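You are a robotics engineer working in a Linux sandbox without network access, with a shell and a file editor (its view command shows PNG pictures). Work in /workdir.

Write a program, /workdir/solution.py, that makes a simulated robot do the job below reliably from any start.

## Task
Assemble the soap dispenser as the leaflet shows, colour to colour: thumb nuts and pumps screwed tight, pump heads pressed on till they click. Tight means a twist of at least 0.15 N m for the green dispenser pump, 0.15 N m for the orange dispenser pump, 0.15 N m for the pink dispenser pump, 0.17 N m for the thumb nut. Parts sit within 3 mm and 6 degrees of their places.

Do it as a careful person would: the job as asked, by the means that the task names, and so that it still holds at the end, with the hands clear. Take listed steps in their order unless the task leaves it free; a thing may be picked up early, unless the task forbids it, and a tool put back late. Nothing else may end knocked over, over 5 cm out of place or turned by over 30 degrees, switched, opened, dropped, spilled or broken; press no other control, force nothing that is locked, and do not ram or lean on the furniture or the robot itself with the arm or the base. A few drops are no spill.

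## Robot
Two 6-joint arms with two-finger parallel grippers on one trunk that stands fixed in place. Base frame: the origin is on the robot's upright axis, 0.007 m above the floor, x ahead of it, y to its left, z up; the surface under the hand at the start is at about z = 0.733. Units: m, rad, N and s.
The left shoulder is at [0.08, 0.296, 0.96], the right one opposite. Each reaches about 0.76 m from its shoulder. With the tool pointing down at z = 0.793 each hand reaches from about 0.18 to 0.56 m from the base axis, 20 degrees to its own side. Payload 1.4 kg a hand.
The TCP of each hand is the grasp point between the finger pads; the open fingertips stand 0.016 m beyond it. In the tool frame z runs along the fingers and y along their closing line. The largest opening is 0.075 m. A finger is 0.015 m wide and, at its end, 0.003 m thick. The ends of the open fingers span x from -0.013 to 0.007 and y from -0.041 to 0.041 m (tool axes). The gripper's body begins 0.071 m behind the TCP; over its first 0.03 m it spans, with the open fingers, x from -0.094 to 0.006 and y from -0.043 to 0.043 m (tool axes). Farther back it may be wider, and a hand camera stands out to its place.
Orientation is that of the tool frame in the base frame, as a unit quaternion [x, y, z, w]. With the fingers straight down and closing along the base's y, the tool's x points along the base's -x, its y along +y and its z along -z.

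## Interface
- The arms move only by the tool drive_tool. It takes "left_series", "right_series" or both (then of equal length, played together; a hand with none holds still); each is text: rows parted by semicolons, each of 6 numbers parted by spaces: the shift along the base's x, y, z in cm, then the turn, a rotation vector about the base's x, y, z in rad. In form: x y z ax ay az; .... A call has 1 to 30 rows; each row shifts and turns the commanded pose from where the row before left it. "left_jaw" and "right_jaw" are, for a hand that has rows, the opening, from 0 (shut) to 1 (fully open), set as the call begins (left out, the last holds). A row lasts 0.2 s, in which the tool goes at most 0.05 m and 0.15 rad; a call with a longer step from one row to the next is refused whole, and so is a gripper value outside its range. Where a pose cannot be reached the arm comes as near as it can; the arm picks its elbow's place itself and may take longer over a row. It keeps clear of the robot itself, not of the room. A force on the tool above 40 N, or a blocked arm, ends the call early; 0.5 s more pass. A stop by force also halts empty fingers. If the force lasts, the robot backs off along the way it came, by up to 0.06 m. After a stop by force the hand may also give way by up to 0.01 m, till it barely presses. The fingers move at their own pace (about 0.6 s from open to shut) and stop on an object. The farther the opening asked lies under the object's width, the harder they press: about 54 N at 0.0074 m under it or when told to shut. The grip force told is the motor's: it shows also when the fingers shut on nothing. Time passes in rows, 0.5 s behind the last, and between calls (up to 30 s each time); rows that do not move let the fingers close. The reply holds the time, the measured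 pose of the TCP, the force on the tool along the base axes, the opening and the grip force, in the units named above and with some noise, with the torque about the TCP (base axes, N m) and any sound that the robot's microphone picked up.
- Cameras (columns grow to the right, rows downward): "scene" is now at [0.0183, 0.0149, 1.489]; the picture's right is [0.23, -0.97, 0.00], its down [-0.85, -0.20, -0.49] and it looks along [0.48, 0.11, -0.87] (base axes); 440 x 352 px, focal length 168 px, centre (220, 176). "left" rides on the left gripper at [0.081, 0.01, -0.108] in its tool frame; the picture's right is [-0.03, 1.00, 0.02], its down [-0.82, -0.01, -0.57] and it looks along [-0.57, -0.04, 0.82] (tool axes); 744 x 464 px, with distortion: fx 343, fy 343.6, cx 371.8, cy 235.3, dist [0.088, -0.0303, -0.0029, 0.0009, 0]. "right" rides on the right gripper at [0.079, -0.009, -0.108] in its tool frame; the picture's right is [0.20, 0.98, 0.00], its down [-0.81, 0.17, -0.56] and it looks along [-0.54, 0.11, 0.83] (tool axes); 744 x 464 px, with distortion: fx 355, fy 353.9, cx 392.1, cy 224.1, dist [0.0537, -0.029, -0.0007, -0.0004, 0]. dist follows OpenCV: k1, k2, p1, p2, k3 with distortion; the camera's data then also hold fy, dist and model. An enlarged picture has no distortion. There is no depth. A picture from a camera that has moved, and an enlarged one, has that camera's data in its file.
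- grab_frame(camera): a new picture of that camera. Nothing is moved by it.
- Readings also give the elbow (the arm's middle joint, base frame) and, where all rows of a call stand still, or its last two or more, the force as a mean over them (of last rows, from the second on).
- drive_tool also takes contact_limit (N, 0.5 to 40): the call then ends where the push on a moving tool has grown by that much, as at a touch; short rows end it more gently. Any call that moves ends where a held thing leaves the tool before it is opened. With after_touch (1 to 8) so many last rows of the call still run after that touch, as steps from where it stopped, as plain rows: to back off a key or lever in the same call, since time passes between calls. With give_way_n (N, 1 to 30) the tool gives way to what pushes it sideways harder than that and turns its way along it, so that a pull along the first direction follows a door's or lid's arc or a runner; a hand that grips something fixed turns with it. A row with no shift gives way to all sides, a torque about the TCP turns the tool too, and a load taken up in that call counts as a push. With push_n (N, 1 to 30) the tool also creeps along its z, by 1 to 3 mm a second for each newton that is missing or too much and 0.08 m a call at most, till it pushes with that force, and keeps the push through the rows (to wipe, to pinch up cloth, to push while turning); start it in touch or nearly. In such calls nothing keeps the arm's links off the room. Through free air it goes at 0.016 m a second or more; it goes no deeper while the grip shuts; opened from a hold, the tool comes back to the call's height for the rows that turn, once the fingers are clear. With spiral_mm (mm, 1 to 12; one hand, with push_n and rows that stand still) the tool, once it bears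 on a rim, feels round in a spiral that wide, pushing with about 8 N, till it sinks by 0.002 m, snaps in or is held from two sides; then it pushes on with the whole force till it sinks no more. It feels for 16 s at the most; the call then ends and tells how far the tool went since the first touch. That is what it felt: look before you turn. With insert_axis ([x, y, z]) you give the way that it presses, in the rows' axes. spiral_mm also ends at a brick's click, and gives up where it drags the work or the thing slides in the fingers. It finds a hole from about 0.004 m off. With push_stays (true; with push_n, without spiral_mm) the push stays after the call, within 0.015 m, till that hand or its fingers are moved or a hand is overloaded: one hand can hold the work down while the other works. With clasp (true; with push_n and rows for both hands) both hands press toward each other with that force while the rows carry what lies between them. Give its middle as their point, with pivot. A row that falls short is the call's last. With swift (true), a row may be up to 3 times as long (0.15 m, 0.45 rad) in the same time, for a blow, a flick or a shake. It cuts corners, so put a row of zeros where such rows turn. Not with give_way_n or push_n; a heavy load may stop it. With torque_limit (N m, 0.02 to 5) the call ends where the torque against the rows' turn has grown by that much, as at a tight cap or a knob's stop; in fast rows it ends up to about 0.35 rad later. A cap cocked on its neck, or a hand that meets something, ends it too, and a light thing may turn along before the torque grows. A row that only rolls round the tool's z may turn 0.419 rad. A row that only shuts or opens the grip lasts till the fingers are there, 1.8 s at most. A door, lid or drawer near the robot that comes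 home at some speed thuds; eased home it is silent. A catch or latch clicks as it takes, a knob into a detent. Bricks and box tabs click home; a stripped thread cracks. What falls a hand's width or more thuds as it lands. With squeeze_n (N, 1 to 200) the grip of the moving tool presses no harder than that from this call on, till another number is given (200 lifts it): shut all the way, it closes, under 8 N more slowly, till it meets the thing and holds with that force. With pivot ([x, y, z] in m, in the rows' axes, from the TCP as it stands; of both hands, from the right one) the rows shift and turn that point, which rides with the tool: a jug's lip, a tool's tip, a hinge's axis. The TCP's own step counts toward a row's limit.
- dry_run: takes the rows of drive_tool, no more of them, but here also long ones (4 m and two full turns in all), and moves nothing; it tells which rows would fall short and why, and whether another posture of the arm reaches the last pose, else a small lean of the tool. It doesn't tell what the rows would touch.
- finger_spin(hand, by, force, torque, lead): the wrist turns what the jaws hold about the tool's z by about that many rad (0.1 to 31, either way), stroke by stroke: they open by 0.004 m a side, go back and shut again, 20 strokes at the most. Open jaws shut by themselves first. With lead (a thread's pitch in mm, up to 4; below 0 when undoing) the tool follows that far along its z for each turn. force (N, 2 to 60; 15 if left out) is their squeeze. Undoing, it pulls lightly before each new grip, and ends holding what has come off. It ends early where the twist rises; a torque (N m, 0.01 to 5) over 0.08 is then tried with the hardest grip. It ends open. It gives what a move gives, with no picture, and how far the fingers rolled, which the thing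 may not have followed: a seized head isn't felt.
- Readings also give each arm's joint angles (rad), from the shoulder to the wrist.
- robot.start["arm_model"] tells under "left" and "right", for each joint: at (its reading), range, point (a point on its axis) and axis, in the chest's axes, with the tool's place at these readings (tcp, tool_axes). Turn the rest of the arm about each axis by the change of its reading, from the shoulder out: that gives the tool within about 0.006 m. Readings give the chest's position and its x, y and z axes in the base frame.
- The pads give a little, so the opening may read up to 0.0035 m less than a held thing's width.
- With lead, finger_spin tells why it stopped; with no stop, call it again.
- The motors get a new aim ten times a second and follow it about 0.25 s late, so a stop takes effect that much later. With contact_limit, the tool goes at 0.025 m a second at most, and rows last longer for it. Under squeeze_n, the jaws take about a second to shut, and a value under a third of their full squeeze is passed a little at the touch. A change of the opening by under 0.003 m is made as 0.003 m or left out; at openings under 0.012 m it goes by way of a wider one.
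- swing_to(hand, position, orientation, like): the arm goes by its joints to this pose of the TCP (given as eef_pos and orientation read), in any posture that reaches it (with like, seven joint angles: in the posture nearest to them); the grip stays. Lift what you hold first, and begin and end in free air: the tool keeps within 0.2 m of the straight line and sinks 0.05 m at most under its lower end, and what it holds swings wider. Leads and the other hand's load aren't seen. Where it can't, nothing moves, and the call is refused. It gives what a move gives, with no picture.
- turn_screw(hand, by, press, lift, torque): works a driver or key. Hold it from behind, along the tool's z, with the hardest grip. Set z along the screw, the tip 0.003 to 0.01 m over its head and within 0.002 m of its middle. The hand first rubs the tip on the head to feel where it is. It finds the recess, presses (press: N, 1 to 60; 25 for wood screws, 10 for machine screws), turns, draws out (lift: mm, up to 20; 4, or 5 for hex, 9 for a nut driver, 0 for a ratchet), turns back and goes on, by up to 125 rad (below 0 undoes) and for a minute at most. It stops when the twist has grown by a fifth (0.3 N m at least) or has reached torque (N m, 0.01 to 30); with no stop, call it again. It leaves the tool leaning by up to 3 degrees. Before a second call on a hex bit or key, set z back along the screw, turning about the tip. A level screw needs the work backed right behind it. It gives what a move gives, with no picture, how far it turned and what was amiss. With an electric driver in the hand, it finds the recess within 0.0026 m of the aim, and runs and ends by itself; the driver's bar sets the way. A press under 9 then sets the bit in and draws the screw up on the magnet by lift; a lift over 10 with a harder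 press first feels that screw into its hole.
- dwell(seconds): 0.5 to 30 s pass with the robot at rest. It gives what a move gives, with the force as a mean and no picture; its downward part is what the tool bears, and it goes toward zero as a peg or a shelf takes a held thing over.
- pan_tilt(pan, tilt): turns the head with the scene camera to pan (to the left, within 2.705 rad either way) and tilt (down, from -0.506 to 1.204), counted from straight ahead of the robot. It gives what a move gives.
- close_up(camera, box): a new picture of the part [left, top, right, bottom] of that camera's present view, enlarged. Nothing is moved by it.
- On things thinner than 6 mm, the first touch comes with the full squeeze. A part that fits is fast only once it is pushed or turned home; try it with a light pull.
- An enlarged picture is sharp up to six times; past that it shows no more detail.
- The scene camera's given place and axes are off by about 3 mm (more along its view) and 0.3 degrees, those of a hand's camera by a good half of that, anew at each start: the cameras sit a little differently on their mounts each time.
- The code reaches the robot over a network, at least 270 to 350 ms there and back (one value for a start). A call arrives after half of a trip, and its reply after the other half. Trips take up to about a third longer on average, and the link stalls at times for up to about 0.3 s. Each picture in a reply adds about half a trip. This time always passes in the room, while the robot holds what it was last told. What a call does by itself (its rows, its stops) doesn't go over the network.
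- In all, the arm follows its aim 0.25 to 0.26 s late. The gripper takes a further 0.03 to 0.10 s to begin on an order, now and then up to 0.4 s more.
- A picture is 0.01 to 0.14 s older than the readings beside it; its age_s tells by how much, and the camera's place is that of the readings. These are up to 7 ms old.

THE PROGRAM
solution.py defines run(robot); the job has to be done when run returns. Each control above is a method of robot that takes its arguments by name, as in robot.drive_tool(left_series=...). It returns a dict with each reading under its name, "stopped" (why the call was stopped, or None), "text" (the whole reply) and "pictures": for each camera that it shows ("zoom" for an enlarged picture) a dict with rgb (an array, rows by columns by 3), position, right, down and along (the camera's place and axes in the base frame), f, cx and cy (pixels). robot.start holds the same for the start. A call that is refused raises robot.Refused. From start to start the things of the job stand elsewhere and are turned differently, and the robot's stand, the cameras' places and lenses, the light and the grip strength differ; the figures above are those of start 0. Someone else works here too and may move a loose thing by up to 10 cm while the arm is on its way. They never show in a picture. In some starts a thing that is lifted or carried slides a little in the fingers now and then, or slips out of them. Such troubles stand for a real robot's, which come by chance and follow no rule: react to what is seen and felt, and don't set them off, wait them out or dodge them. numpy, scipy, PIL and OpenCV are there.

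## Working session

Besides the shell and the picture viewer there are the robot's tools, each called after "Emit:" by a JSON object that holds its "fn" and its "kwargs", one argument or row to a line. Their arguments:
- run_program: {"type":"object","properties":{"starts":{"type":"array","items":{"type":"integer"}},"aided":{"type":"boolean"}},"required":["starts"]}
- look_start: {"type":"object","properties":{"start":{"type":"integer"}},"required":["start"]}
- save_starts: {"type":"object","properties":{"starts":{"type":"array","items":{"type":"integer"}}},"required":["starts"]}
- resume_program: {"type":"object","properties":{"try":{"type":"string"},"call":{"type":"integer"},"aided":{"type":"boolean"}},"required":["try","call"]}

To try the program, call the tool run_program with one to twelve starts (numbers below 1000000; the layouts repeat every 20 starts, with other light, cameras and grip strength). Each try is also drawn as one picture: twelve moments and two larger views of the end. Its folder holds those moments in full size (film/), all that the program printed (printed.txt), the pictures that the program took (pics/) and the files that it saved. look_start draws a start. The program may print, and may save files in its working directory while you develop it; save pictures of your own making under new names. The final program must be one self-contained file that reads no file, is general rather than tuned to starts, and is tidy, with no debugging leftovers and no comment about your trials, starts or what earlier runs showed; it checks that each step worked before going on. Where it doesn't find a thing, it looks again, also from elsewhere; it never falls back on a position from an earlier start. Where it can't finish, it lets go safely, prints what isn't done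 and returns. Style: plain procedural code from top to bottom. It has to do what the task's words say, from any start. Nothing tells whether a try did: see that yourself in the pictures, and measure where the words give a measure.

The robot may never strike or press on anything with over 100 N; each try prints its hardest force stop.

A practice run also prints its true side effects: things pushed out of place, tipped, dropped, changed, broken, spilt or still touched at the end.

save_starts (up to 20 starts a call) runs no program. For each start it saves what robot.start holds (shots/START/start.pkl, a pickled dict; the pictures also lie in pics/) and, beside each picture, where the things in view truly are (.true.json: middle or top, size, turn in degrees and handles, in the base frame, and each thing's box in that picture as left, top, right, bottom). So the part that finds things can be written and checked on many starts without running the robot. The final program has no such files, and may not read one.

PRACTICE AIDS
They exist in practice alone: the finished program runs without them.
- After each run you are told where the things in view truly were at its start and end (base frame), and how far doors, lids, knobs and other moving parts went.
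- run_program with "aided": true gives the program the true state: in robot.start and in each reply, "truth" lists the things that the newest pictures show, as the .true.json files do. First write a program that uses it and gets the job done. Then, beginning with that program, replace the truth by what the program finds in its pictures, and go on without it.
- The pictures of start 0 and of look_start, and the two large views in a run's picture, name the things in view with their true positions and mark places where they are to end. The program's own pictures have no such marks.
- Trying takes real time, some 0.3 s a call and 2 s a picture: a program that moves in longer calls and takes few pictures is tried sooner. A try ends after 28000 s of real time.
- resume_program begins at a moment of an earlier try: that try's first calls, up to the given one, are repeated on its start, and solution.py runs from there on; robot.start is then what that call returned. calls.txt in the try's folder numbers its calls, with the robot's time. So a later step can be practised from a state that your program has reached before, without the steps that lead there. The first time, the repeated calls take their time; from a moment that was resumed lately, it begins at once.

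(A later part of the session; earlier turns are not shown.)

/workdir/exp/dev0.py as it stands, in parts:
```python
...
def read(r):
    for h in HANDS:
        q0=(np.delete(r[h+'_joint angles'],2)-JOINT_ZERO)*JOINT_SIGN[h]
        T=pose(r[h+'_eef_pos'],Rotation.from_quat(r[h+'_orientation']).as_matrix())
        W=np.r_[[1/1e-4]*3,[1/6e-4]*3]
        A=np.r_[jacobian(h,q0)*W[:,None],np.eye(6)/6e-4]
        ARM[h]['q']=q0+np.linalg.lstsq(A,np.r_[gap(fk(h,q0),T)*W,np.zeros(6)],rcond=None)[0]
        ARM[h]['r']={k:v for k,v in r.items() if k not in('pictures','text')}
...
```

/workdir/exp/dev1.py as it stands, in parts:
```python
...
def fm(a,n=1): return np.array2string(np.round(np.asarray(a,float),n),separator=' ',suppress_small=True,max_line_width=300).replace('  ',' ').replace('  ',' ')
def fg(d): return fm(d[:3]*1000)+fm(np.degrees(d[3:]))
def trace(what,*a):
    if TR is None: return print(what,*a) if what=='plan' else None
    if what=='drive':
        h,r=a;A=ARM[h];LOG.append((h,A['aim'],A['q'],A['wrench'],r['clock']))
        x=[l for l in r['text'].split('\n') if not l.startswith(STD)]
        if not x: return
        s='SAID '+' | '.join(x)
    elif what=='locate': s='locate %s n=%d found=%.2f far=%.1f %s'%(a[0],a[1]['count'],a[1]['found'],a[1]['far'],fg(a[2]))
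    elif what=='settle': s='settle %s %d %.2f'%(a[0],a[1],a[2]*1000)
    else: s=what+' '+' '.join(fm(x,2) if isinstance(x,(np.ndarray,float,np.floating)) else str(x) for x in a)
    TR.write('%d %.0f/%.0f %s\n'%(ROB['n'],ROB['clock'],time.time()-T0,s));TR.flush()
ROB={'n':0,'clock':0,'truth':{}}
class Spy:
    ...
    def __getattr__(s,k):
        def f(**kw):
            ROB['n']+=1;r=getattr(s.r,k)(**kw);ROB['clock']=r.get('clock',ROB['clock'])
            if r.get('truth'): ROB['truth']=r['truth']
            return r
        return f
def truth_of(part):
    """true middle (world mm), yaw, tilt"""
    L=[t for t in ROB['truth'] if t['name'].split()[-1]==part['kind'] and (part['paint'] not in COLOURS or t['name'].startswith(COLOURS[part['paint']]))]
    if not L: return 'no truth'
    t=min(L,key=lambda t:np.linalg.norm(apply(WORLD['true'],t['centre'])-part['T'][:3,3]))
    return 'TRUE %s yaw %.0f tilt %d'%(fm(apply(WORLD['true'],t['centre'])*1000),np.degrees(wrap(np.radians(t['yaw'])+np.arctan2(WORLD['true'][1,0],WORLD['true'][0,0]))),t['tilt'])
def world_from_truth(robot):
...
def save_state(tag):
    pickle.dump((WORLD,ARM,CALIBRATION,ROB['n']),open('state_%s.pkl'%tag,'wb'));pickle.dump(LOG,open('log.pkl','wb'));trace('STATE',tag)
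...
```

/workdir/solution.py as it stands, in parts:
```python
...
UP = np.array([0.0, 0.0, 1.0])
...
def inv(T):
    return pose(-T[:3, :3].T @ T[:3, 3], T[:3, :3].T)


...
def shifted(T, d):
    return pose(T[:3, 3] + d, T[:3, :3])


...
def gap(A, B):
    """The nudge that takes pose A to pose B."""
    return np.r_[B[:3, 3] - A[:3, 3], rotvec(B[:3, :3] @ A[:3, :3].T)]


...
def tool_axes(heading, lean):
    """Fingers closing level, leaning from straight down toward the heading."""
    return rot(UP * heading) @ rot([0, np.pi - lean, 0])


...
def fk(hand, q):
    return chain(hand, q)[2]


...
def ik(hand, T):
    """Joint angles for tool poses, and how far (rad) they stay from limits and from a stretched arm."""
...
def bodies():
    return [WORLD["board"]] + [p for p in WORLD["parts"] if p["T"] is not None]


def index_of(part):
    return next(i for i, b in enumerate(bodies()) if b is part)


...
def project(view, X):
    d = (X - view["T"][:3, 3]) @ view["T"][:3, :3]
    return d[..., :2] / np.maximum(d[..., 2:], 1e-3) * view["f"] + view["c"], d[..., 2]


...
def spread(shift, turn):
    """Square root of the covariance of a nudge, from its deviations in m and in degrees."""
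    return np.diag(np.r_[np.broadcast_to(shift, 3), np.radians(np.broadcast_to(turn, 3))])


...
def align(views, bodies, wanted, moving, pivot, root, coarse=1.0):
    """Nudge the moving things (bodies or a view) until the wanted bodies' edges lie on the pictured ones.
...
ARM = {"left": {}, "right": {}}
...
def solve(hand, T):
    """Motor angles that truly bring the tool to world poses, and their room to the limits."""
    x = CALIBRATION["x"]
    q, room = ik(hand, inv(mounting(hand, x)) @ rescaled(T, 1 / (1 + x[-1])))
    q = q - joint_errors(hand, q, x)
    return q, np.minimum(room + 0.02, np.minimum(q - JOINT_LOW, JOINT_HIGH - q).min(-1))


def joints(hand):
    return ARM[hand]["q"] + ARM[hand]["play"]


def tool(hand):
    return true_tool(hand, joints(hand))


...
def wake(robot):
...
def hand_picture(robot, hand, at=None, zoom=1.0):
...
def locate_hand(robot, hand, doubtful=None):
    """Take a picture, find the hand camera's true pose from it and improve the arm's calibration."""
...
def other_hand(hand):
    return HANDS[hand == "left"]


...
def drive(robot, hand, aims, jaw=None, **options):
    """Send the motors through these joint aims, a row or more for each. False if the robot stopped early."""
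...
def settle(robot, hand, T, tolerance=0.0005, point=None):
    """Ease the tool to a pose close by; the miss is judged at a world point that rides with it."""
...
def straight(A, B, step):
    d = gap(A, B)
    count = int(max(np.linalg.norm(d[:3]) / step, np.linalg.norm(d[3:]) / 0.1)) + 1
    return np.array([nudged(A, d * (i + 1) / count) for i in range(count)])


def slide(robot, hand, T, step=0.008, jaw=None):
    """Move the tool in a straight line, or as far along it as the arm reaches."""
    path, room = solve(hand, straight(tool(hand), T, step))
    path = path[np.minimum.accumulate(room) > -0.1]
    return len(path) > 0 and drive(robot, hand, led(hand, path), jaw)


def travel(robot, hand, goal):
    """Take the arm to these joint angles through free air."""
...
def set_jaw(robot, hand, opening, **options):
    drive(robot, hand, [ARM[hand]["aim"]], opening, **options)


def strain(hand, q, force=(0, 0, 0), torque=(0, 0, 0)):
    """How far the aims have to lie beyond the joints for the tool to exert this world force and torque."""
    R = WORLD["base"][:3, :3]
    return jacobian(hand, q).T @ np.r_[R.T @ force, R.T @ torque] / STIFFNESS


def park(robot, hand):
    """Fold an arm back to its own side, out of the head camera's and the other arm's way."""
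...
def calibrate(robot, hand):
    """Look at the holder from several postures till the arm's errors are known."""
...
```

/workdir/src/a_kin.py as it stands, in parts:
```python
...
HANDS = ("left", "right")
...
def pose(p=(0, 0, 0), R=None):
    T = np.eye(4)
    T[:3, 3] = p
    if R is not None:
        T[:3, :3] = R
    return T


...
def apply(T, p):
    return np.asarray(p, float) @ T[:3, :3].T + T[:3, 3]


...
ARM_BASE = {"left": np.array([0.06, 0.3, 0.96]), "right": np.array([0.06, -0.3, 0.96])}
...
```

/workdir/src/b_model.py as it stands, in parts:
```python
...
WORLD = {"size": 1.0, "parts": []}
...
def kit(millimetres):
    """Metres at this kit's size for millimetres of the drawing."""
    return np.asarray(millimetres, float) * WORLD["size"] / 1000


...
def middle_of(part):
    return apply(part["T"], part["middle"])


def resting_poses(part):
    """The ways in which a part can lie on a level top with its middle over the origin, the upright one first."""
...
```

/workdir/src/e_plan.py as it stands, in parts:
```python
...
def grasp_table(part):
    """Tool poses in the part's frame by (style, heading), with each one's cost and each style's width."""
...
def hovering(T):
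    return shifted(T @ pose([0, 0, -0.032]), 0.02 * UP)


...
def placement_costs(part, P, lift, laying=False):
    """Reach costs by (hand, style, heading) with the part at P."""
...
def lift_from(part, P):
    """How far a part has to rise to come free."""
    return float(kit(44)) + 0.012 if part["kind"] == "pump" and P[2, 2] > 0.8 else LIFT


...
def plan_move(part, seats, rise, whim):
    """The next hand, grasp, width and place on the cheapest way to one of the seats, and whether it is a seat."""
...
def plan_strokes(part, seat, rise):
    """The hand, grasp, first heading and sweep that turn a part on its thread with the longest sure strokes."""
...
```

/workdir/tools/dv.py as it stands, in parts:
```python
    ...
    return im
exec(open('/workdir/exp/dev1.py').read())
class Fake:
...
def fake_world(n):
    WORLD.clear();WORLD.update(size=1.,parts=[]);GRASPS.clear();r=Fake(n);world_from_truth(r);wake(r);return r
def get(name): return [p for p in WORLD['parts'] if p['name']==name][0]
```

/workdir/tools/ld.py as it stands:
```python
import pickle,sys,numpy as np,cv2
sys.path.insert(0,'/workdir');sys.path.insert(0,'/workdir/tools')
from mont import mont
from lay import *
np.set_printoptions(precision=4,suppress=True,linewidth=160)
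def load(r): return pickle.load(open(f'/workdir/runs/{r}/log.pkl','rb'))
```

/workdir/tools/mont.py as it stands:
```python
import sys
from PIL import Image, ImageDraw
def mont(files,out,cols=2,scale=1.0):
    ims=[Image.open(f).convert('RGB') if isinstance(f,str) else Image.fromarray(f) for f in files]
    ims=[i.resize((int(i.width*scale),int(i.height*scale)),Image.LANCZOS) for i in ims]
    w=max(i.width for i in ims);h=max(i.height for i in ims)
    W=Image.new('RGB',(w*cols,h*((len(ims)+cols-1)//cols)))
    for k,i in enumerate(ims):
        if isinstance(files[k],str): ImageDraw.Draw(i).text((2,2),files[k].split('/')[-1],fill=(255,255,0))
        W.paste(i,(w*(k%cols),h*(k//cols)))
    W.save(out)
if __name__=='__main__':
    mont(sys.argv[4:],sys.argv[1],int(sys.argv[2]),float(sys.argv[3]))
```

```bash
cd /workdir && cat > /tmp/t2.py <<'E'
import sys;sys.path.insert(0,'/workdir/tools')
from dv import *
def lean(T): return np.round(np.degrees(np.arctan2(-T[...,2,0],-T[...,2,2])))
C=['green','orange','pink']
for n in range(20):
    fake_world(n)
    for i,c in enumerate(C): get(c+' bottle')['T']=pose(kit([66*i-66,0,3.5]))
    get('bar')['T']=pose(kit([0,0,83.5]))
    p=get('nut');S=pose(kit([120,0,91.5]));p['T']=S
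    G,own,w=grasp_table(p);c=placement_costs(p,S,.015)+own;L=lean(G)
    out='%2d '%n
    for h,hand in enumerate(HANDS):
        b=apply(WORLD['base'],ARM_BASE[hand]);ok=np.isfinite(c[h])
        out+='%s %s d=%.3f leans %s | '%(hand,fm(b,2),np.linalg.norm((b-S[:3,3])[:2]),np.unique(L[ok]).astype(int))
    r=plan_strokes(p,S,.012);out+=str(r and (r[0],int(lean(r[1])),round(np.degrees(r[3]))))
    p=max([p for p in WORLD['parts'] if p['kind']=='pump'],key=lambda p:p['T'][1,3]);G,own,w=grasp_table(p);c=placement_costs(p,p['T'],.055)+own;L=lean(G)
    out+=' pump '+str([np.unique(L[np.isfinite(x)]).astype(int).tolist() for x in c])
    print(out)
E
python3 /tmp/t2.py
```

```text
 0 left [-0.41 -0.12 0.21] d=0.544 leans [-50 -40 -30 -20 -10  20  30  40  50  60  70  80] | right [-0.01 -0.57 0.21] d=0.589 leans [30 40 50 60 70 80] | ('left', 50, 120) pump [[50, 60, 70, 80], [40, 50, 60, 70, 80]]
 1 left [-0.55 -0.08 0.2 ] d=0.673 leans [50 60 70 80] | right [-0.14 -0.51 0.2 ] d=0.568 leans [-40 -30  30  40  50  60  70  80] | ('right', 50, 105) pump [[], [40, 50, 60, 70]]
 2 left [-0.49 -0.17 0.2 ] d=0.633 leans [40 50 60 70 80] | right [-0.01 -0.54 0.2 ] d=0.554 leans [-30 -20  30  40  50  60  70  80] | ('right', 50, 120) pump [[70], [40, 50, 60, 70, 80]]
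 3 left [-0.43 -0.23 0.2 ] d=0.598 leans [30 40 50 60 70 80] | right [ 0.01 -0.63 0.2 ] d=0.639 leans [50 60 70 80] | ('left', 40, 75) pump [[60, 70], [60, 70, 80]]
 4 left [-0.57 -0.15 0.2 ] d=0.698 leans [60 70 80] | right [-0.15 -0.58 0.2 ] d=0.636 leans [40 50 60 70 80] | ('right', 60, 90) pump [[], [60, 70]]
 5 left [-0.42 -0.2 0.21] d=0.577 leans [30 40 50 60 70 80] | right [ 0.03 -0.59 0.21] d=0.600 leans [40 50 60 70 80] | ('right', 50, 105) pump [[60, 70, 80], [50, 60, 70, 80]]
 6 left [-0.45 -0.18 0.21] d=0.598 leans [-50 -40  30  40  50  60  70  80] | right [-0. -0.58 0.21] d=0.595 leans [40 50 60 70 80] | ('right', 50, 90) pump [[60, 70], [50, 60, 70, 80]]
 7 left [-0.51 -0.15 0.21] d=0.654 leans [50 60 70 80] | right [-0.1 -0.58 0.21] d=0.618 leans [40 50 60 70 80] | ('right', 60, 90) pump [[], [50, 60, 70, 80]]
 8 left [-0.46 -0.14 0.2 ] d=0.595 leans [-50  30  40  50  60  70  80] | right [-0.06 -0.59 0.2 ] d=0.618 leans [40 50 60 70 80] | ('right', 70, 90) pump [[60, 70, 80], [50, 60, 70, 80]]
 9 left [-0.5 -0.17 0.21] d=0.641 leans [40 50 60 70 80] | right [-0.12 -0.63 0.21] d=0.677 leans [50 60 70 80] | ('right', 70, 75) pump [[], [70]]
10 left [-0.48 -0.12 0.2 ] d=0.608 leans [40 50 60 70 80] | right [-0.03 -0.51 0.2 ] d=0.531 leans [-30 -20 -10  20  30  40  50  60  70  80] | ('right', 50, 120) pump [[60, 70], [-50, 30, 40, 50, 60, 70, 80]]
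11 left [-0.52 -0.12 0.2 ] d=0.656 leans [50 60 70 80] | right [-0.14 -0.58 0.2 ] d=0.635 leans [40 50 60 70 80] | ('right', 60, 90) pump [[], [60, 70]]
12 left [-0.41 -0.18 0.2 ] d=0.565 leans [-50 -40 -30  30  40  50  60  70  80] | right [-0.04 -0.64 0.2 ] d=0.663 leans [50 60 70 80] | ('left', 50, 120) pump [[50, 60, 70, 80], [60, 70]]
13 left [-0.48 -0.12 0.2 ] d=0.619 leans [40 50 60 70 80] | right [-0.1 -0.58 0.2 ] d=0.622 leans [40 50 60 70 80] | ('right', 60, 90) pump [[70], [60, 70, 80]]
14 left [-0.44 -0.2 0.2 ] d=0.585 leans [30 40 50 60 70 80] | right [ 0.04 -0.57 0.2 ] d=0.575 leans [30 40 50 60 70 80] | ('right', 50, 105) pump [[50, 60, 70], [-60, -50, -40, -30, -20, 20, 30, 40, 50, 60, 70, 80]]
15 left [-0.42 -0.25 0.21] d=0.592 leans [30 40 50 60 70 80] | right [ 0.02 -0.66 0.21] d=0.666 leans [50 60 70 80] | ('left', 40, 75) pump [[60, 70], [60, 70]]
16 left [-0.44 -0.24 0.2 ] d=0.609 leans [40 50 60 70 80] | right [ 0.01 -0.62 0.2 ] d=0.633 leans [40 50 60 70 80] | ('right', 60, 75) pump [[60, 70], [50, 60, 70, 80]]
17 left [-0.44 -0.17 0.21] d=0.577 leans [-50 -40 -30  30  40  50  60  70  80] | right [-0.02 -0.6 0.21] d=0.615 leans [40 50 60 70 80] | ('right', 50, 90) pump [[50, 60, 70, 80], [50, 60, 70]]
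18 left [-0.59 -0.18 0.22] d=0.727 leans [70 80] | right [-0.12 -0.55 0.22] d=0.595 leans [30 40 50 60 70 80] | ('right', 50, 105) pump [[], [50, 60, 70, 80]]
19 left [-0.44 -0.09 0.2 ] d=0.563 leans [-50 -40  30  40  50  60  70  80] | right [-0.01 -0.5 0.2 ] d=0.518 leans [-40 -30 -20 -10  20  30  40  50  60  70  80] | ('right', 50, 135) pump [[50, 60, 70, 80], [30, 40, 50, 60, 70, 80]]
```

```bash
cd /workdir && cat > src/g_hand.py <<'E'


# ---------------------------------------------------------------- handling parts

def resting_doubt(part, shift, turn):
    """How a part that lies still may be off from where it is thought to be."""
    level = min(np.abs(P[2, :3] - part["T"][2, :3]).max() for P in resting_poses(part)) < 0.03
    return spread([shift, shift, 0.0003 if level else 0.001], [0.1, 0.1, turn] if level else [turn] * 3)


def held_doubt(hand, shift, turn):
    """How a held part may have slid or swung between the pads."""
    R, part = tool(hand)[:3, :3], ARM[hand]["held"]
    root = np.kron(np.eye(2), R) @ spread([shift, 0.0005, shift], [0.7, turn, 0.7])
    return np.c_[root, np.r_[0, 0, 0, part["T"][:3, 2] * np.radians(turn) * (part["kind"] in ("bottle", "head"))]]


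def hand_views(robot, hand, part):
    """A whole picture, which also tells where the hand is, and an enlarged one of a small part."""
    views = [locate_hand(robot, hand, part)]
    uv = project(views[0], apply(part["T"], part["outline"]))[0]
    zoom = min(np.min(ARM[hand]["frame"] / (np.ptp(uv, axis=0) + 90)), 3.5)
    if zoom > 1.5:
        views.append(hand_picture(robot, hand, apply(part["T"], part["outline"].mean(0)), zoom))
    return views


def check_in_hand(robot, hand):
    part = ARM[hand]["held"]
    views = hand_views(robot, hand, part)
    before = part["in_hand"]
    fit = align(views[-1:], bodies(), [index_of(part)], [part], tool(hand)[:3, 3], held_doubt(hand, 0.0012, 2.5))
    part["in_hand"] = inv(tool(hand)) @ part["T"]
    trace("held", part, fit, gap(before, part["in_hand"]))


def pick_up(robot, hand, part, G, width):
    arm = ARM[hand]
    park(robot, other_hand(hand))
    set_jaw(robot, hand, width + 0.03)
    if not travel(robot, hand, solve(hand, hovering(part["T"] @ G))[0]):
        return False
    for back in (0.022, 0):
        before = part["T"]
        fit = align(hand_views(robot, hand, part)[-1:], bodies(), [index_of(part)], [part], middle_of(part),
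                    resting_doubt(part, 0.002, 2 * (part["kind"] not in ("nut", "pump")) + 0.01))
        trace("seen", part, fit, gap(before, part["T"]))
        slide(robot, hand, part["T"] @ G @ pose([0, 0, -back]), 0.005, width + JAW_ROOM)
    T = part["T"] @ G
    trace("slid", fg(gap(T, tool(hand))))
    settle(robot, hand, T, 0.0012, upright=1)
    set_jaw(robot, hand, 0)
    trace("grip", arm["opening"] * 1000, width * 1000, fg(gap(T, tool(hand))))
    H = inv(tool(hand)) @ part["T"]
    part.update(in_hand=shifted(H, [0, -apply(H, G[:3, 3])[1], 0]), landmark=False)
    arm["held"] = part
    slide(robot, hand, shifted(tool(hand), UP * lift_from(part, part["T"])))
    check_in_hand(robot, hand)
    return True


def holding_at(hand, P):
    return P @ inv(ARM[hand]["held"]["in_hand"])


def let_go(robot, hand):
    arm = ARM[hand]
    arm["held"] = None
    drive(robot, hand, [joints(hand) + arm["bias"]])
    set_jaw(robot, hand, arm["opening"] + JAW_ROOM)
    T = tool(hand)
    slide(robot, hand, T @ pose([0, 0, -0.026]))
    slide(robot, hand, hovering(T), 0.012)
E
cat > exp/e5.py <<'E'

def get(name): return [p for p in WORLD['parts'] if p['name']==name][0]
def show(hand,part,P,tag):
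    A=ARM[hand];R=WORLD['base'][:3,:3];F=R@A['wrench'][:3];M=R@A['wrench'][3:]+np.cross(tool(hand)[:3,3]-P[:3,3],F)
    trace(tag,fg(gap(P,part['T'])),'F',fm(F),fm(M,2),'dq',fm((A['aim']-A['q']-A['bias'])*1e3,0),'open %.1f'%(A['opening']*1e3),'grip',ROB['last'][hand+'_grip_force'])
def bring(robot,part,seat,rise):
    for i in range(3):
        h,G,w,P,last=plan_move(part,[seat],rise,0)
        trace('do',part['name'],h,last,'lean',np.degrees(np.arctan2(-G[2,0],-G[2,2])))
        assert pick_up(robot,h,part,G,w)
        assert travel(robot,h,solve(h,holding_at(h,shifted(P,UP*(rise if last else LIFT))))[0])
        check_in_hand(robot,h)
        if last: return h,P
        slide(robot,h,holding_at(h,shifted(P,-UP*.002)),.004);part['T']=P;let_go(robot,h)
def lower(robot,h,part,P,zs,pts=None):
    Q=shifted(P,UP*zs[0]/1e3);slide(robot,h,holding_at(h,Q),.003);show(h,part,P,'over')
    settle(robot,h,holding_at(h,Q),points=apply(Q,[[0,0,0]] if pts is None else pts));check_in_hand(robot,h)
    settle(robot,h,holding_at(h,Q),points=apply(Q,[[0,0,0]] if pts is None else pts))
    for z in zs[1:]: slide(robot,h,holding_at(h,shifted(P,UP*z/1e3)),.003);show(h,part,P,'down %d'%z)
def after(robot,h,part):
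    b=part['T'];fit=align(hand_views(robot,h,part)[-1:],bodies(),[index_of(part)],[part],middle_of(part),spread(.002,[1,1,2]));trace('seen',part,fit,gap(b,part['T']))
def run(robot):
    robot=Spy(robot);world_from_truth(robot);wake(robot)
    park(robot,'left')
    for h in HANDS[::-1]:
        calibrate(robot,h);trace('bias',ARM[h]['bias']*1e3)
        if h=='right': park(robot,h)
    for i,c in enumerate(('green','orange','pink')):
        part=get(c+' bottle');h,P=bring(robot,part,pose(kit([i*66-66,0,3.5])),.034)
        lower(robot,h,part,P,(25,10,-3));let_go(robot,h);after(robot,h,part);part.update(T=P,landmark=True)
    save_state('bottles')
    part=get('bar');h,P=bring(robot,part,pose(kit([0,0,83.8])),.032)
    lower(robot,h,part,P,(22,16,10,4,-3),kit([[-120,0,0],[120,0,0]]));let_go(robot,h);after(robot,h,part);part.update(T=P,landmark=True)
    save_state('bar')
    part=min([p for p in WORLD['parts'] if p['kind']=='nut'],key=lambda p:p['T'][0,3]);h,P=bring(robot,part,pose(kit([-120,0,91.7])),.022)
    lower(robot,h,part,P,(14,));save_state('nut')
    for z in (11,9,7,5,3,0): slide(robot,h,holding_at(h,shifted(P,UP*z/1e3)),.002);show(h,part,P,'down %d'%z)
    check_in_hand(robot,h)
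    q=joints(h);A=ARM[h]
    for F in ([0,0,-4],[3,0,-2],[-3,0,-2],[0,3,-2],[0,-3,-2],[0,0,-4]):
        drive(robot,h,[q+A['bias']+strain(h,q,F)]*2);show(h,part,P,'F'+str(F))
    check_in_hand(robot,h);save_state('nut2')
E
python3 - <<'E'
s=open('/workdir/exp/dev1.py').read()
s=s.replace("    elif what=='settle'","    elif what in('held','seen'): s='%s %s n=%d found=%.2f sc=%.2f %s at %s %s'%(what,a[0]['name'],a[1]['count'],a[1]['found'],a[1]['score'],fg(a[2]),mine(a[0]),truth_of(a[0]))\n    elif what=='settle'")
s=s.replace("ROB['clock']=r.get('clock',ROB['clock'])","ROB['clock']=r.get('clock',ROB['clock']);ROB['last']=r if 'left_grip_force' in r else ROB.get('last')")
s=s.replace("def truth_of(part):",'''def mine(p):
    o=p['outline'];c=(o.min(0)+o.max(0))/2+(p['kind']=='nut')*kit([0,0,1.3]);T=p['T']
    return '%s yaw %.0f tilt %.1f'%(fm(apply(T,c)*1e3),np.degrees(np.arctan2(T[1,0],T[0,0])),np.degrees(np.arccos(np.clip(T[2,2],-1,1))))
def truth_of(part):''')
open('/workdir/exp/dev1.py','w').write(s)
E
cat src/*.py exp/dev1.py exp/e5.py > solution.py; python3 -m pyflakes solution.py 2>&1 | head
```

```text
python3.13: No module named pyflakes
```

Emit:
{"fn": "run_program", "kwargs": {
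  "starts": [0,11],
  "aided": true
}}

```text
start 0: the program ran to its end; ended at 355 s after 217 calls; force stops 0; side effects: none; picture: runs/011_start0/film.png
truly, at the start (base frame, m): green dispenser bottle middle [0.414, 0.239, 0.797], turned -46.0 degrees; orange dispenser bottle middle [0.27, 0.321, 0.797], turned 109.0 degrees; pink dispenser bottle middle [0.209, 0.133, 0.797], turned 55.0 degrees; lock bar middle [0.383, 0.05, 0.763], turned 139.0 degrees; green dispenser pump middle [0.578, -0.067, 0.797], turned 50.0 degrees; green pump head middle [0.52, 0.16, 0.757], turned 173.0 degrees; orange dispenser pump middle [0.632, -0.006, 0.797], turned -49.0 degrees; orange pump head middle [0.217, 0.064, 0.757], turned -154.0 degrees; pink dispenser pump middle [0.524, -0.128, 0.797], turned 37.0 degrees; pink pump head middle [0.362, -0.085, 0.757], turned -27.0 degrees; thumb nut middle [0.236, 0.203, 0.755], turned -117.0 degrees; thumb nut middle [0.426, -0.108, 0.755], turned -128.0 degrees; dispenser holder middle [0.447, 0.123, 0.798], turned -41.0 degrees; dispenser leaflet middle [0.565, 0.351, 0.866], turned -44.0 degrees; dispenser board middle [0.41, 0.081, 0.767], turned -41.0 degrees; yellow t-shirt middle [0.229, 0.533, 0.761], its own corners (two of the hem, then the upper outer ends) [[0.174, 0.497, 0.735], [0.258, 0.461, 0.735], [0.299, 0.466, 0.734], [0.138, 0.554, 0.734]], the middle of its top edge [0.311, 0.594, 0.735], 20% lying open
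truly, at the end (base frame, m): green dispenser bottle middle [0.396, 0.167, 0.801], turned -41.0 degrees; orange dispenser bottle middle [0.447, 0.123, 0.801], turned 138.0 degrees; pink dispenser bottle middle [0.498, 0.078, 0.801], turned 139.0 degrees; lock bar middle [0.447, 0.122, 0.836], turned 139.0 degrees; green dispenser pump middle [0.578, -0.067, 0.797], turned 50.0 degrees; green pump head middle [0.52, 0.16, 0.757], turned 173.0 degrees; orange pump head middle [0.217, 0.064, 0.757], turned -154.0 degrees; pink dispenser pump middle [0.524, -0.128, 0.797], turned 37.0 degrees; pink pump head middle [0.362, -0.085, 0.757], turned -27.0 degrees; thumb nut middle [0.426, -0.108, 0.755], turned -128.0 degrees; dispenser holder middle [0.447, 0.123, 0.798], turned -41.0 degrees; dispenser board middle [0.41, 0.081, 0.767], turned -41.0 degrees; dispenser leaflet middle [0.565, 0.351, 0.866], turned -44.0 degrees
truly, parts that move: lock of locker twenty-six turns from 0 (shut) to 90 (open) degrees: 70.8 at the start, 70.8 to 70.8 on the way, 70.8 at the end

start 11: the program ran to its end; ended at 315 s after 222 calls; force stops 0; side effects: sd nut0 is still touched; picture: runs/011_start11/film.png
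truly, at the start (base frame, m): green dispenser bottle middle [0.397, -0.064, 0.809], turned -10.0 degrees; orange dispenser bottle middle [0.229, 0.061, 0.809], turned 46.0 degrees; pink dispenser bottle middle [0.428, 0.275, 0.809], turned -34.0 degrees; lock bar middle [0.486, -0.007, 0.775], turned 137.0 degrees; green dispenser pump middle [0.619, -0.194, 0.809], turned 135.0 degrees; green pump head middle [0.355, -0.018, 0.769], turned -48.0 degrees; orange dispenser pump middle [0.724, -0.07, 0.809], turned -25.0 degrees; orange pump head middle [0.368, 0.181, 0.769], turned 4.0 degrees; pink dispenser pump middle [0.671, -0.132, 0.809], turned -25.0 degrees; pink pump head middle [0.328, 0.262, 0.769], turned -112.0 degrees; thumb nut middle [0.545, 0.125, 0.767], turned 153.0 degrees; thumb nut middle [0.568, -0.205, 0.767], turned -31.0 degrees; dispenser holder middle [0.537, 0.056, 0.81], turned -40.0 degrees; dispenser board middle [0.5, 0.013, 0.779], turned -40.0 degrees; yellow t-shirt middle [0.312, 0.462, 0.773], its own corners (two of the hem, then the upper outer ends) [[0.257, 0.426, 0.747], [0.342, 0.391, 0.747], [0.383, 0.397, 0.746], [0.221, 0.482, 0.746]], the middle of its top edge [0.392, 0.525, 0.747], 20% lying open; dispenser leaflet middle [0.678, 0.285, 0.878], turned -41.0 degrees
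truly, at the end (base frame, m): green dispenser bottle middle [0.486, 0.1, 0.813], turned -40.0 degrees; orange dispenser bottle middle [0.537, 0.056, 0.813], turned 141.0 degrees; pink dispenser bottle middle [0.589, 0.013, 0.813], turned -40.0 degrees; lock bar middle [0.536, 0.056, 0.848], turned 140.0 degrees; green dispenser pump middle [0.619, -0.194, 0.809], turned 135.0 degrees; green pump head middle [0.355, -0.018, 0.769], turned -48.0 degrees; orange dispenser pump middle [0.724, -0.07, 0.809], turned -25.0 degrees; orange pump head middle [0.368, 0.181, 0.769], turned 4.0 degrees; pink dispenser pump middle [0.671, -0.132, 0.809], turned -25.0 degrees; pink pump head middle [0.328, 0.262, 0.769], turned -112.0 degrees; thumb nut middle [0.444, 0.135, 0.866], turned 80.0 degrees; thumb nut middle [0.568, -0.205, 0.767], turned -31.0 degrees; dispenser holder middle [0.537, 0.056, 0.81], turned -40.0 degrees; dispenser board middle [0.5, 0.013, 0.779], turned -40.0 degrees; dispenser leaflet middle [0.678, 0.285, 0.878], turned -41.0 degrees; yellow t-shirt middle [0.312, 0.462, 0.773], its own corners (two of the hem, then the upper outer ends) [[0.257, 0.426, 0.747], [0.342, 0.391, 0.747], [0.383, 0.397, 0.746], [0.221, 0.482, 0.746]], the middle of its top edge [0.392, 0.525, 0.747], 20% lying open
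truly, parts that move: lock of locker twenty-six turns from 0 (shut) to 90 (open) degrees: 5.6 at the start, 5.6 to 5.6 on the way, 5.6 at the end; third right guest lockers door turns from 0 (shut) to 105 (open) degrees: 0 at the start, 0 to 0 on the way, 0 at the end
```

```bash
cd /workdir; for r in 0 11; do grep settle runs/011_start$r/trace.txt | awk '{printf "%s/%s ",$5,$6}'; echo; grep -E "SAID|bias" runs/011_start$r/trace.txt | cut -c1-200; sed -n '/STATE bottles/,$p' runs/011_start$r/trace.txt | grep -v -E "locate|settle" | cut -c1-190; done
```

```text
0/0.34 2/0.29 0/0.39 2/1.07 4/0.49 0/0.53 2/0.40 2/0.37 1/0.43 2/0.78 2/0.37 3/0.37 7/51.23 7/67.45 7/55.17 
11 29/19 bias [ 0.66 -0.24 -1.54 -1.51 -0.47 1.13]
22 60/39 bias [ 1.48 0.5 -1.35 1.13 0.46 1.55]
156 235/245 SAID left hand out of reach, approached as far as the arm can: row 1 (row 1: the arm would meet the robot's body; short by 0.007 m and 0.035 rad)
159 239/248 SAID left hand out of reach, approached as far as the arm can: row 8 (row 8: the arm would meet the robot's body; short by 0.004 m and 0.0 rad)
161 241/250 SAID left hand out of reach, approached as far as the arm can: row 1 (row 1: the arm would meet the robot's body; short by 0.024 m and 0.017 rad)
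162 242/250 SAID left hand out of reach, approached as far as the arm can: row 1 (row 1: the arm would meet the robot's body; short by 0.022 m and 0.017 rad)
163 243/251 SAID left hand out of reach, approached as far as the arm can: row 1 (row 1: the arm would meet the robot's body; short by 0.02 m and 0.017 rad)
164 244/252 SAID left hand out of reach, approached as far as the arm can: row 1 (row 1: the arm would meet the robot's body; short by 0.02 m and 0.017 rad)
165 246/252 SAID left hand out of reach, approached as far as the arm can: row 1 (row 1: the arm would meet the robot's body; short by 0.019 m and 0.017 rad)
166 246/253 SAID left hand out of reach, approached as far as the arm can: row 1 (row 1: the arm would meet the robot's body; short by 0.016 m and 0.017 rad)
167 248/254 SAID left hand out of reach, approached as far as the arm can: row 1 (row 1: the arm would meet the robot's body; short by 0.006 m and 0.017 rad)
172 255/260 SAID left hand out of reach, approached as far as the arm can: row 1 (row 1: joint 4 at its end (1 is at the shoulder); short by 0.017 m and 0.017 rad)
175 258/262 SAID left hand out of reach, approached as far as the arm can: row 1 (row 1: joint 4 at its end (1 is at the shoulder); short by 0.01 m and 0.07 rad)
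119 183/180 STATE bottles
119 183/182 plan bar 1.07 1.07 0.
119 183/182 do bar left True lean 0.
123 191/187 seen bar n=219 found=0.72 sc=0.46 [-0.1 0.3 -0.2][-0. 0. -0.1] at [ -0.5 -96.8 16.9] yaw 180 tilt 0.0 TRUE [ -0.4 -97.1 17. ] yaw -180 tilt 0
125 194/190 seen bar n=223 found=0.67 sc=0.39 [-0.1 0.1 -0.2][-0. 0. -0.1] at [ -0.5 -96.7 16.7] yaw 180 tilt 0.1 TRUE [ -0.4 -97.1 17. ] yaw -180 tilt 0
126 196/191 slid [ 1.3 -0.1 -0. ][-0. -0.2 0. ]
129 200/197 grip 33.8 34.76 [-0.1 0.1 -1. ][ 0.2 0.2 -0.1]
131 202/201 held bar n=180 found=0.91 sc=0.53 [-0.1 -0.3 0.7][ 0.1 -0.3 -0.1] at [ -0.7 -96.9 44.2] yaw 180 tilt 0.4 TRUE [ -1.1 -96.3 44. ] yaw -180 tilt 1
135 208/209 held bar n=181 found=0.91 sc=0.46 [ 0. 0.1 -0.4][0.2 0.1 0. ] at [ 1.7 -1.9 121.8] yaw -180 tilt 0.6 TRUE [ 2. -2.3 122. ] yaw -180 tilt 0
136 210/212 over [ 0.2 -1.3 16.4][-0.1 0.3 0. ] F [ 5.5 1.3 -0.7] [-0.05 0.18 0.09] dq [ 7. -20. 2. 1. 8. 8.] open 33.8 grip 54.1
139 212/217 held bar n=179 found=0.83 sc=0.47 [-0.6 -0.2 0.8][ 0.2 -0.2 -0.1] at [ -0.2 -0.4 110.4] yaw -180 tilt 0.2 TRUE [ -0.8 -0.7 111. ] yaw -180 tilt 1
143 218/222 down 16 [ 0.5 -0.7 13.8][-0.1 -0.2 -0.1] F [-2.8 -0.4 0.5] [ 0.02 -0.11 0.02] dq [ 5. 16. -4. 3. -3. 2.] open 33.8 grip 53.6
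144 219/224 down 10 [0.2 0. 7.1][ 0.1 -0.2 -0.1] F [2.8 1. 0.8] [-0.06 0.05 0.07] dq [ 6. 17. -7. 6. 6. 1.] open 33.8 grip 53.4
145 220/226 down 4 [0.9 0.2 5.4][ 0.1 -0.3 -0.1] F [1.8 1.1 1.8] [-0.06 -0.01 0.06] dq [ 6. 17. 9. -8. 3. 1.] open 33.8 grip 53.8
146 221/230 down -3 [0.8 0.3 4.4][ 0.2 -0.5 -0.1] F [ 4.7 -0.2 6.4] [-0.12 -0.04 0.02] dq [ 6. 27. 17. -20. 2. 2.] open 33.8 grip 54.4
151 227/238 seen bar n=144 found=0.79 sc=0.56 [ 2.5 -0.6 -4.4][ 0.1 1.8 -0.1] at [ 3.4 -0.4 89.7] yaw 180 tilt 1.3 TRUE [ 0.7 -0.8 90. ] yaw -180 tilt 0
151 227/238 STATE bar
151 227/239 plan nut 1.39 0.44 0.11
151 227/239 do nut left True lean 0.
155 233/244 seen nut n=163 found=0.45 sc=0.17 [-0. -1.1 -0. ][-0. -0. 0.] at [-211.8 -79.2 8.2] yaw -76 tilt 0.0 TRUE [-211.7 -78.1 9. ] yaw -76 tilt 0
156 235/245 SAID left hand out of reach, approached as far as the arm can: row 1 (row 1: the arm would meet the robot's body; short by 0.007 m and 0.035 rad)
158 235/247 seen nut n=163 found=0.50 sc=0.16 [ 0.1 -0. 0. ][-0. -0. 0.] at [-211.7 -79.2 8.2] yaw -76 tilt 0.0 TRUE [-211.7 -78.1 9. ] yaw -76 tilt 0
159 239/248 SAID left hand out of reach, approached as far as the arm can: row 8 (row 8: the arm would meet the robot's body; short by 0.004 m and 0.0 rad)
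159 239/248 slid [ 6.9 -0.8 52.2][-0. -1.5 0.8]
161 241/250 SAID left hand out of reach, approached as far as the arm can: row 1 (row 1: the arm would meet the robot's body; short by 0.024 m and 0.017 rad)
162 242/250 SAID left hand out of reach, approached as far as the arm can: row 1 (row 1: the arm would meet the robot's body; short by 0.022 m and 0.017 rad)
163 243/251 SAID left hand out of reach, approached as far as the arm can: row 1 (row 1: the arm would meet the robot's body; short by 0.02 m and 0.017 rad)
164 244/252 SAID left hand out of reach, approached as far as the arm can: row 1 (row 1: the arm would meet the robot's body; short by 0.02 m and 0.017 rad)
165 246/252 SAID left hand out of reach, approached as far as the arm can: row 1 (row 1: the arm would meet the robot's body; short by 0.019 m and 0.017 rad)
166 246/253 SAID left hand out of reach, approached as far as the arm can: row 1 (row 1: the arm would meet the robot's body; short by 0.016 m and 0.017 rad)
167 248/254 SAID left hand out of reach, approached as far as the arm can: row 1 (row 1: the arm would meet the robot's body; short by 0.006 m and 0.017 rad)
168 249/255 grip 0. 24.34 [-3.9 -0.8 50.7][0. 1.1 1.5]
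171 253/259 held nut n=163 found=0.15 sc=0.04 [ 2.5 -1. 0.1][ 0.6 1.7 -0. ] at [ -8.9 -72.8 227.1] yaw -66 tilt 9.6 TRUE [ 135.7 -188.1 9. ] yaw -87 tilt 0
172 255/260 SAID left hand out of reach, approached as far as the arm can: row 1 (row 1: joint 4 at its end (1 is at the shoulder); short by 0.017 m and 0.017 rad)
174 255/262 held nut n=164 found=0.07 sc=0.02 [ 0.5 0.8 -0. ][-0.5 0.3 0. ] at [ 4.4 -71.2 235.5] yaw -65 tilt 10.6 TRUE [ 135.7 -188.1 9. ] yaw -87 tilt 0
175 258/262 SAID left hand out of reach, approached as far as the arm can: row 1 (row 1: joint 4 at its end (1 is at the shoulder); short by 0.01 m and 0.07 rad)
177 267/269 over [ 48.7 -24. 52.5][ 3.3 -1.4 -31.7] F [3. 0.6 1.2] [-0.09 0.36 0.08] dq [ 183. -58. 227. -145. -36. -382.] open 0.0 grip 41.2
187 278/278 held nut n=164 found=0.02 sc=0.01 [-1.2 -0.2 -0. ][ 0.1 -0.9 -0. ] at [-74.6 -45.1 156.7] yaw -5 tilt 1.9 TRUE [-211.7 -78.1 9. ] yaw -76 tilt 0
195 289/285 STATE nut
197 298/292 down 11 [ 48.9 -24.5 49.3][ 2.8 -1.3 -31.9] F [4.5 1. 1.4] [-0.16 0.52 0.14] dq [ 182. -59. 230. -149. -35. -386.] open 0.0 grip 41.4
199 308/297 down 9 [ 49.5 -23.9 46.7][ 2.9 -1. -31.9] F [ 0.4 0.2 -0.2] [-0.02 0.05 -0.06] dq [ 183. -66. 237. -152. -38. -384.] open 0.0 grip 41.5
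201 317/303 down 7 [ 48.8 -26.5 46.2][ 2.9 -1.2 -32. ] F [ 3.2 -0.3 0.8] [-0.01 0.36 0.05] dq [ 189. -56. 229. -151. -36. -381.] open 0.0 grip 42.
203 326/309 down 5 [ 49.2 -23.7 44.4][ 3. -1.4 -32.1] F [2.5 0.3 0. ] [0.05 0.32 0.06] dq [ 182. -54. 228. -149. -36. -390.] open 0.0 grip 41.5
205 335/314 down 3 [ 49.5 -24.1 42.4][ 3. -1.3 -32.1] F [4. 1.5 1.4] [-0.2 0.43 0.15] dq [ 184. -55. 230. -151. -38. -387.] open 0.0 grip 42.1
207 345/320 down 0 [ 49. -24.6 38.1][ 3.2 -1.4 -31.6] F [0.8 1. 0.5] [-0.14 0.09 0.04] dq [ 185. -48. 214. -139. -40. -378.] open 0.0 grip 41.2
209 345/322 held nut n=164 found=0.07 sc=0.03 [ 3.6 0.1 -0. ][-0.1 2.5 0. ] at [-76.6 -23.4 140. ] yaw -17 tilt 4.0 TRUE [-211.7 -78.1 9. ] yaw -76 tilt 0
210 348/323 F[0, 0, -4] [ 95.9 -47.5 68.5][ 6.5 -0.8 -62.3] F [-1.8 -0.9 -1.7] [ 0.21 -0.13 -0.19] dq [ 122. -39. 206. -116. -14. -420.] open 0.0 grip 41.7
211 349/324 F[3, 0, -2] [118.1 -45.6 75.2][ 9.3 -4.2 -62.8] F [-2.2 0.5 -0.8] [-0.06 -0.22 -0.03] dq [ 120. -48. 212. -130. -22. -424.] open 0.0 grip 41.9
212 350/325 F[-3, 0, -2] [ 75.5 -48.3 74.5][ 4.3 2.9 -62.8] F [-3.1 -0.4 -1. ] [ 0.11 -0.38 -0.22] dq [ 126. -56. 244. -138. -5. -430.] open 0.0 grip 41.8
213 352/326 F[0, 3, -2] [ 97.4 -35. 76.7][ 9.2 1.1 -63.2] F [-2.2 -0.6 -0.4] [ 0.06 -0.28 -0.15] dq [ 131. -56. 232. -148. -14. -426.] open 0.0 grip 41.6
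214 353/327 F[0, -3, -2] [ 97.7 -58.4 72.5][ 5.2 -1.5 -63.2] F [-0.6 1. 0.2] [-0.13 -0.13 0.03] dq [ 123. -55. 236. -126. -30. -430.] open 0.0 grip 41.5
215 354/327 F[0, 0, -4] [ 98.8 -53. 72.6][ 6.4 -0.9 -63.2] F [-1. 0.1 -0.4] [-0.03 -0.1 -0.07] dq [ 131. -50. 238. -138. -12. -421.] open 0.0 grip 41.4
217 354/329 held nut n=164 found=0.01 sc=0.01 [0.8 0.2 0.1][-0.1 0.5 0. ] at [-24.7 -52.7 174.5] yaw -48 tilt 6.5 TRUE [-211.7 -78.1 9. ] yaw -76 tilt 0
217 354/329 STATE nut2
5/1.83 4/0.86 3/0.47 2/0.50 7/4.22 7/1.67 2/1.28 2/0.85 2/0.26 0/1.04 6/0.61 0/0.55 3/1.62 6/0.38 0/0.65 
11 28/19 bias [-0.71 -3.32 6.41 -5.93 0.62 -0.68]
24 62/40 bias [ 0.65 -0.09 -3.83 2.11 -0.55 -0.04]
142 211/218 STATE bottles
142 211/220 plan bar 1.84 1.35 0.08
142 211/220 do bar left True lean 30.
147 220/226 seen bar n=250 found=0.66 sc=0.41 [-0.3 0.7 -0.2][0. 0.1 0.6] at [ 1.2 -80.4 16.8] yaw 178 tilt 0.1 TRUE [ 1.4 -81. 17. ] yaw 177 tilt 0
149 223/229 seen bar n=263 found=0.66 sc=0.42 [ 0.2 -0.1 -0.3][ 0. 0. -0.] at [ 1.3 -80.5 16.5] yaw 178 tilt 0.1 TRUE [ 1.4 -81. 17. ] yaw 177 tilt 0
150 225/230 slid [ 0.1 -0.1 1. ][-0.2 -0.2 -0.1]
151 227/232 grip 33.8 34.82 [2.3 0.4 1.7][-0.1 -0.4 0.1]
153 229/236 held bar n=242 found=0.95 sc=0.61 [-1.1 -0.1 0.8][-0.2 -0.1 -0.2] at [ -3. -80.5 42.9] yaw 178 tilt 1.3 TRUE [ -4.2 -80.5 44. ] yaw 178 tilt 1
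157 235/243 held bar n=242 found=0.91 sc=0.53 [-0.1 -0.1 0.1][ 0. -0.1 -0. ] at [ -5. -0.4 120.2] yaw -180 tilt 0.6 TRUE [ -6.4 -0.1 121. ] yaw -180 tilt 1
158 237/245 over [-4.4 -1.7 21.2][-0.3 0.5 -0.1] F [1. 0.5 1.4] [-0. 0.16 -0.05] dq [ -5. 21. -1. -17. -4. -3.] open 33.8 grip 60.
165 243/253 held bar n=242 found=0.90 sc=0.50 [-0. 0. 0.][-0. 0. -0.] at [ -0.2 -0.3 110.9] yaw 180 tilt 0.1 TRUE [ -0.8 -0.6 111. ] yaw -180 tilt 0
166 245/256 down 16 [-0.8 -0.4 14.4][ 0. -0.2 -0. ] F [2.3 1.1 0. ] [-0.06 0.16 -0.06] dq [-2. 17. -5. 5. 5. -2.] open 33.8 grip 59.8
167 247/259 down 10 [ 0.5 -0.1 14. ][ 0.1 -0.4 -0. ] F [-1.4 -0.3 0.5] [-0.01 0.04 -0.01] dq [ -0. 21. -13. -10. 3. -2.] open 33.8 grip 59.7
168 248/262 down 4 [-1. -0.4 3.4][-0. -0. -0.] F [ 1.6 0.6 -0.4] [-0.03 0.15 0.02] dq [-2. 16. 3. -6. 2. -3.] open 33.8 grip 60.
169 250/266 down -3 [-1.1 -0.4 -1. ][-0.1 0.1 -0. ] F [-2.2 -0. 2.2] [-0.01 0.13 -0.04] dq [ -3. 18. 11. -18. 2. -2.] open 33.8 grip 59.9
174 255/273 seen bar n=164 found=0.88 sc=0.50 [3.7 0.2 1.6][ 0.2 0.6 -0.1] at [ 2.7 -0.2 90.5] yaw 180 tilt 0.7 TRUE [-2.2 -0.5 90. ] yaw -180 tilt 0
174 255/273 STATE bar
174 255/274 plan nut 1.93 0.44 0.21
174 255/274 do nut left True lean 10.
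181 266/283 seen nut n=0 found=0.00 sc=0.00 [0. 0. 0.][0. 0. 0.] at [-38.2 58. 8.2] yaw -167 tilt 0.0 TRUE [-38.2 58. 9. ] yaw -167 tilt 0
184 269/286 seen nut n=0 found=0.00 sc=0.00 [0. 0. 0.][0. 0. 0.] at [-38.2 58. 8.2] yaw -167 tilt 0.0 TRUE [-38.2 58. 9. ] yaw -167 tilt 0
185 272/287 slid [0.1 2. 2.2][-0. -0.2 0.2]
189 277/291 grip 23.4 24.38 [0.5 0.5 1. ][ 0.3 -0.1 -0.1]
192 279/295 held nut n=0 found=0.00 sc=0.00 [ 0. -0. 0.][-0. 0. 0.] at [-40.9 56.6 38.7] yaw -167 tilt 0.7 TRUE [-41.2 56.8 39. ] yaw -167 tilt 1
197 286/306 held nut n=82 found=0.80 sc=0.34 [-0. -0.3 -0.8][ 0.1 -1.4 -0. ] at [-124.  0.8 123.8] yaw 120 tilt 1.1 TRUE [-123.4 0.9 123. ] yaw 120 tilt 0
198 289/308 over [-1.3 0.1 15.8][ 0.1 -0.2 -0.1] F [-2.5 -0.1 -0.8] [ 0.01 -0.08 -0.01] dq [ -6. 23. -20. 12. 7. -8.] open 23.4 grip 59.8
206 296/319 held nut n=81 found=0.81 sc=0.33 [ 0.1 0. -0.1][-0. 0. 0.] at [-123.1 0.5 117. ] yaw 120 tilt 0.1 TRUE [-122.7 1.5 116. ] yaw 120 tilt 1
206 296/319 STATE nut
207 298/321 down 11 [-0.5 -0.1 8.8][ 0.1 -0.1 -0.1] F [0.8 0.1 0.4] [0.04 0.02 0.01] dq [-4. 14. -1. 1. 2. -6.] open 23.4 grip 60.2
208 299/324 down 9 [-0.6 -0.1 8.8][ 0.1 -0. -0.1] F [-3.1 -2.1 -0.6] [ 0.06 -0.13 0.03] dq [ -2. 16. -17. 15. 3. -5.] open 23.4 grip 60.3
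209 300/327 down 7 [0.7 0.3 8.5][ 0.2 -0.3 -0.1] F [-0.3 -0.3 0.1] [ 0.01 0.01 -0. ] dq [ -2. 17. -13. -7. 2. -3.] open 23.4 grip 59.4
210 302/331 down 5 [-0.1 0.1 6.4][ 0.1 -0.2 -0.1] F [-1. 0.7 3.2] [-0.3 -0.06 -0.01] dq [ -3. 17. 9. -10. 3. -4.] open 23.4 grip 59.9
211 303/334 down 3 [-0.2 0.2 6.3][ 0.2 -0.1 -0.1] F [1.5 1.6 3.8] [-0.27 0.02 -0.08] dq [ -3. 19. 14. -17. 1. -6.] open 23.4 grip 60.
212 305/339 down 0 [ 0.1 -0.4 5.7][-0. -0.3 -0.1] F [2.1 0.5 8. ] [-0.2 0.23 0.02] dq [ -5. 23. 19. -24. -6. -3.] open 23.4 grip 60.1
214 305/343 held nut n=79 found=0.72 sc=0.28 [ 0.2 0. -0.2][ 0.1 -0.9 -0. ] at [-122.9 0.1 108.4] yaw 120 tilt 1.2 TRUE [-122.  0.7 108. ] yaw 120 tilt 0
215 307/346 F[0, 0, -4] [-0.1 0.2 6.2][-0.1 -1.4 0. ] F [-0.6 0.1 3.4] [-0.14 0.07 -0.02] dq [-3. 25. 5. 6. -3. -0.] open 23.4 grip 60.
216 308/349 F[3, 0, -2] [0.7 0.5 6.9][ 0. -1.7 0. ] F [-3.9 0.5 1.5] [-0.13 -0.02 0.03] dq [ -4. 14. -12. -61. -14. 0.] open 23.4 grip 59.6
217 310/353 F[-3, 0, -2] [-2. 0.8 6.7][-0.1 -1.1 0.1] F [5.2 0.5 4.2] [-0.15 0.17 0.03] dq [-0. 20. 8. 71. 9. -2.] open 23.4 grip 60.1
218 311/356 F[0, 3, -2] [-0.4 2.2 6.8][ 0.2 -1.5 0.1] F [-1.1 -1.8 0.3] [-0.16 -0.03 -0.01] dq [ 9. 16. -6. -11. 42. 10.] open 23.4 grip 59.9
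219 312/359 F[0, -3, -2] [-0. -0.1 6.8][-0.2 -1.5 -0.1] F [-0.8 2.3 0.8] [-0. -0.07 0.02] dq [-14. 17. 0. 26. -44. -14.] open 23.4 grip 60.3
220 314/362 F[0, 0, -4] [-0. 0.1 6.7][-0.1 -1.5 -0.1] F [-0.4 -1.5 1. ] [ 0.05 -0.01 0.04] dq [-3. 27. 3. 7. -2. -2.] open 23.4 grip 60.5
222 314/365 held nut n=79 found=0.71 sc=0.28 [ 0.1 0. -0.1][0. 0.4 0. ] at [-123.2 0.3 109. ] yaw 120 tilt 1.1 TRUE [-122.  0.7 108. ] yaw 120 tilt 0
222 314/365 STATE nut2
```

```bash
cd /workdir && cat > exp/e4.py <<'E'

def run(robot):
    robot=Spy(robot);world_from_truth(robot);wake(robot);OUT=[];rng=np.random.default_rng(0)
    for h in HANDS:
        s=1 if h=='left' else -1;n=0
        T0=fk(h,ARM[h]['aim'])
        while n<(90 if s>0 else 30):
            p=np.array([rng.uniform(.13,.24),s*rng.uniform(-.1,.45),rng.uniform(.75,.87)]);R=tool_axes(rng.uniform(-2.5,2.5),rng.uniform(-.6,.6))
            A=pose(p+[.14,0,0],R);B=pose(p,R);C=pose([p[0]+.16,p[1],.95],R)
            if min(ik(h,straight(a,b,.02))[1].min() for a,b in((T0,C),(C,A),(A,B)))<.03: continue
            rows=[gap(T0,C),gap(C,A)]+[gap(A,B)/28]*28
            r=robot.dry_run(**{h+'_series':';'.join("%.4f %.4f %.4f %.6f %.6f %.6f"%(*(x[:3]*100),*x[3:]) for x in rows)});n+=1
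            OUT.append((h,A,B,r['text']))
    pickle.dump(OUT,open('out.pkl','wb'))
E
cat src/*.py exp/dev1.py exp/e4.py > solution.py; python3 tools/mont.py /tmp/a.png 3 0.6 runs/011_start11/pics/{180,181,191,192,197,214,222,173,174}_zoom.png
```

```text
Traceback (most recent call last):
  File "/workdir/tools/mont.py", line 13, in <module>
    mont(sys.argv[4:],sys.argv[1],int(sys.argv[2]),float(sys.argv[3]))
    ~~~~^^^^^^^^^^^^^^^^^^^^^^^^^^^^^^^^^^^^^^^^^^^^^^^^^^^^^^^^^^^^^^
  File "/workdir/tools/mont.py", line 4, in mont
    ims=[Image.open(f).convert('RGB') if isinstance(f,str) else Image.fromarray(f) for f in files]
         ~~~~~~~~~~^^^
FileNotFoundError: [Errno 2] No such file or directory: 'runs/011_start11/pics/180_zoom.png'
```

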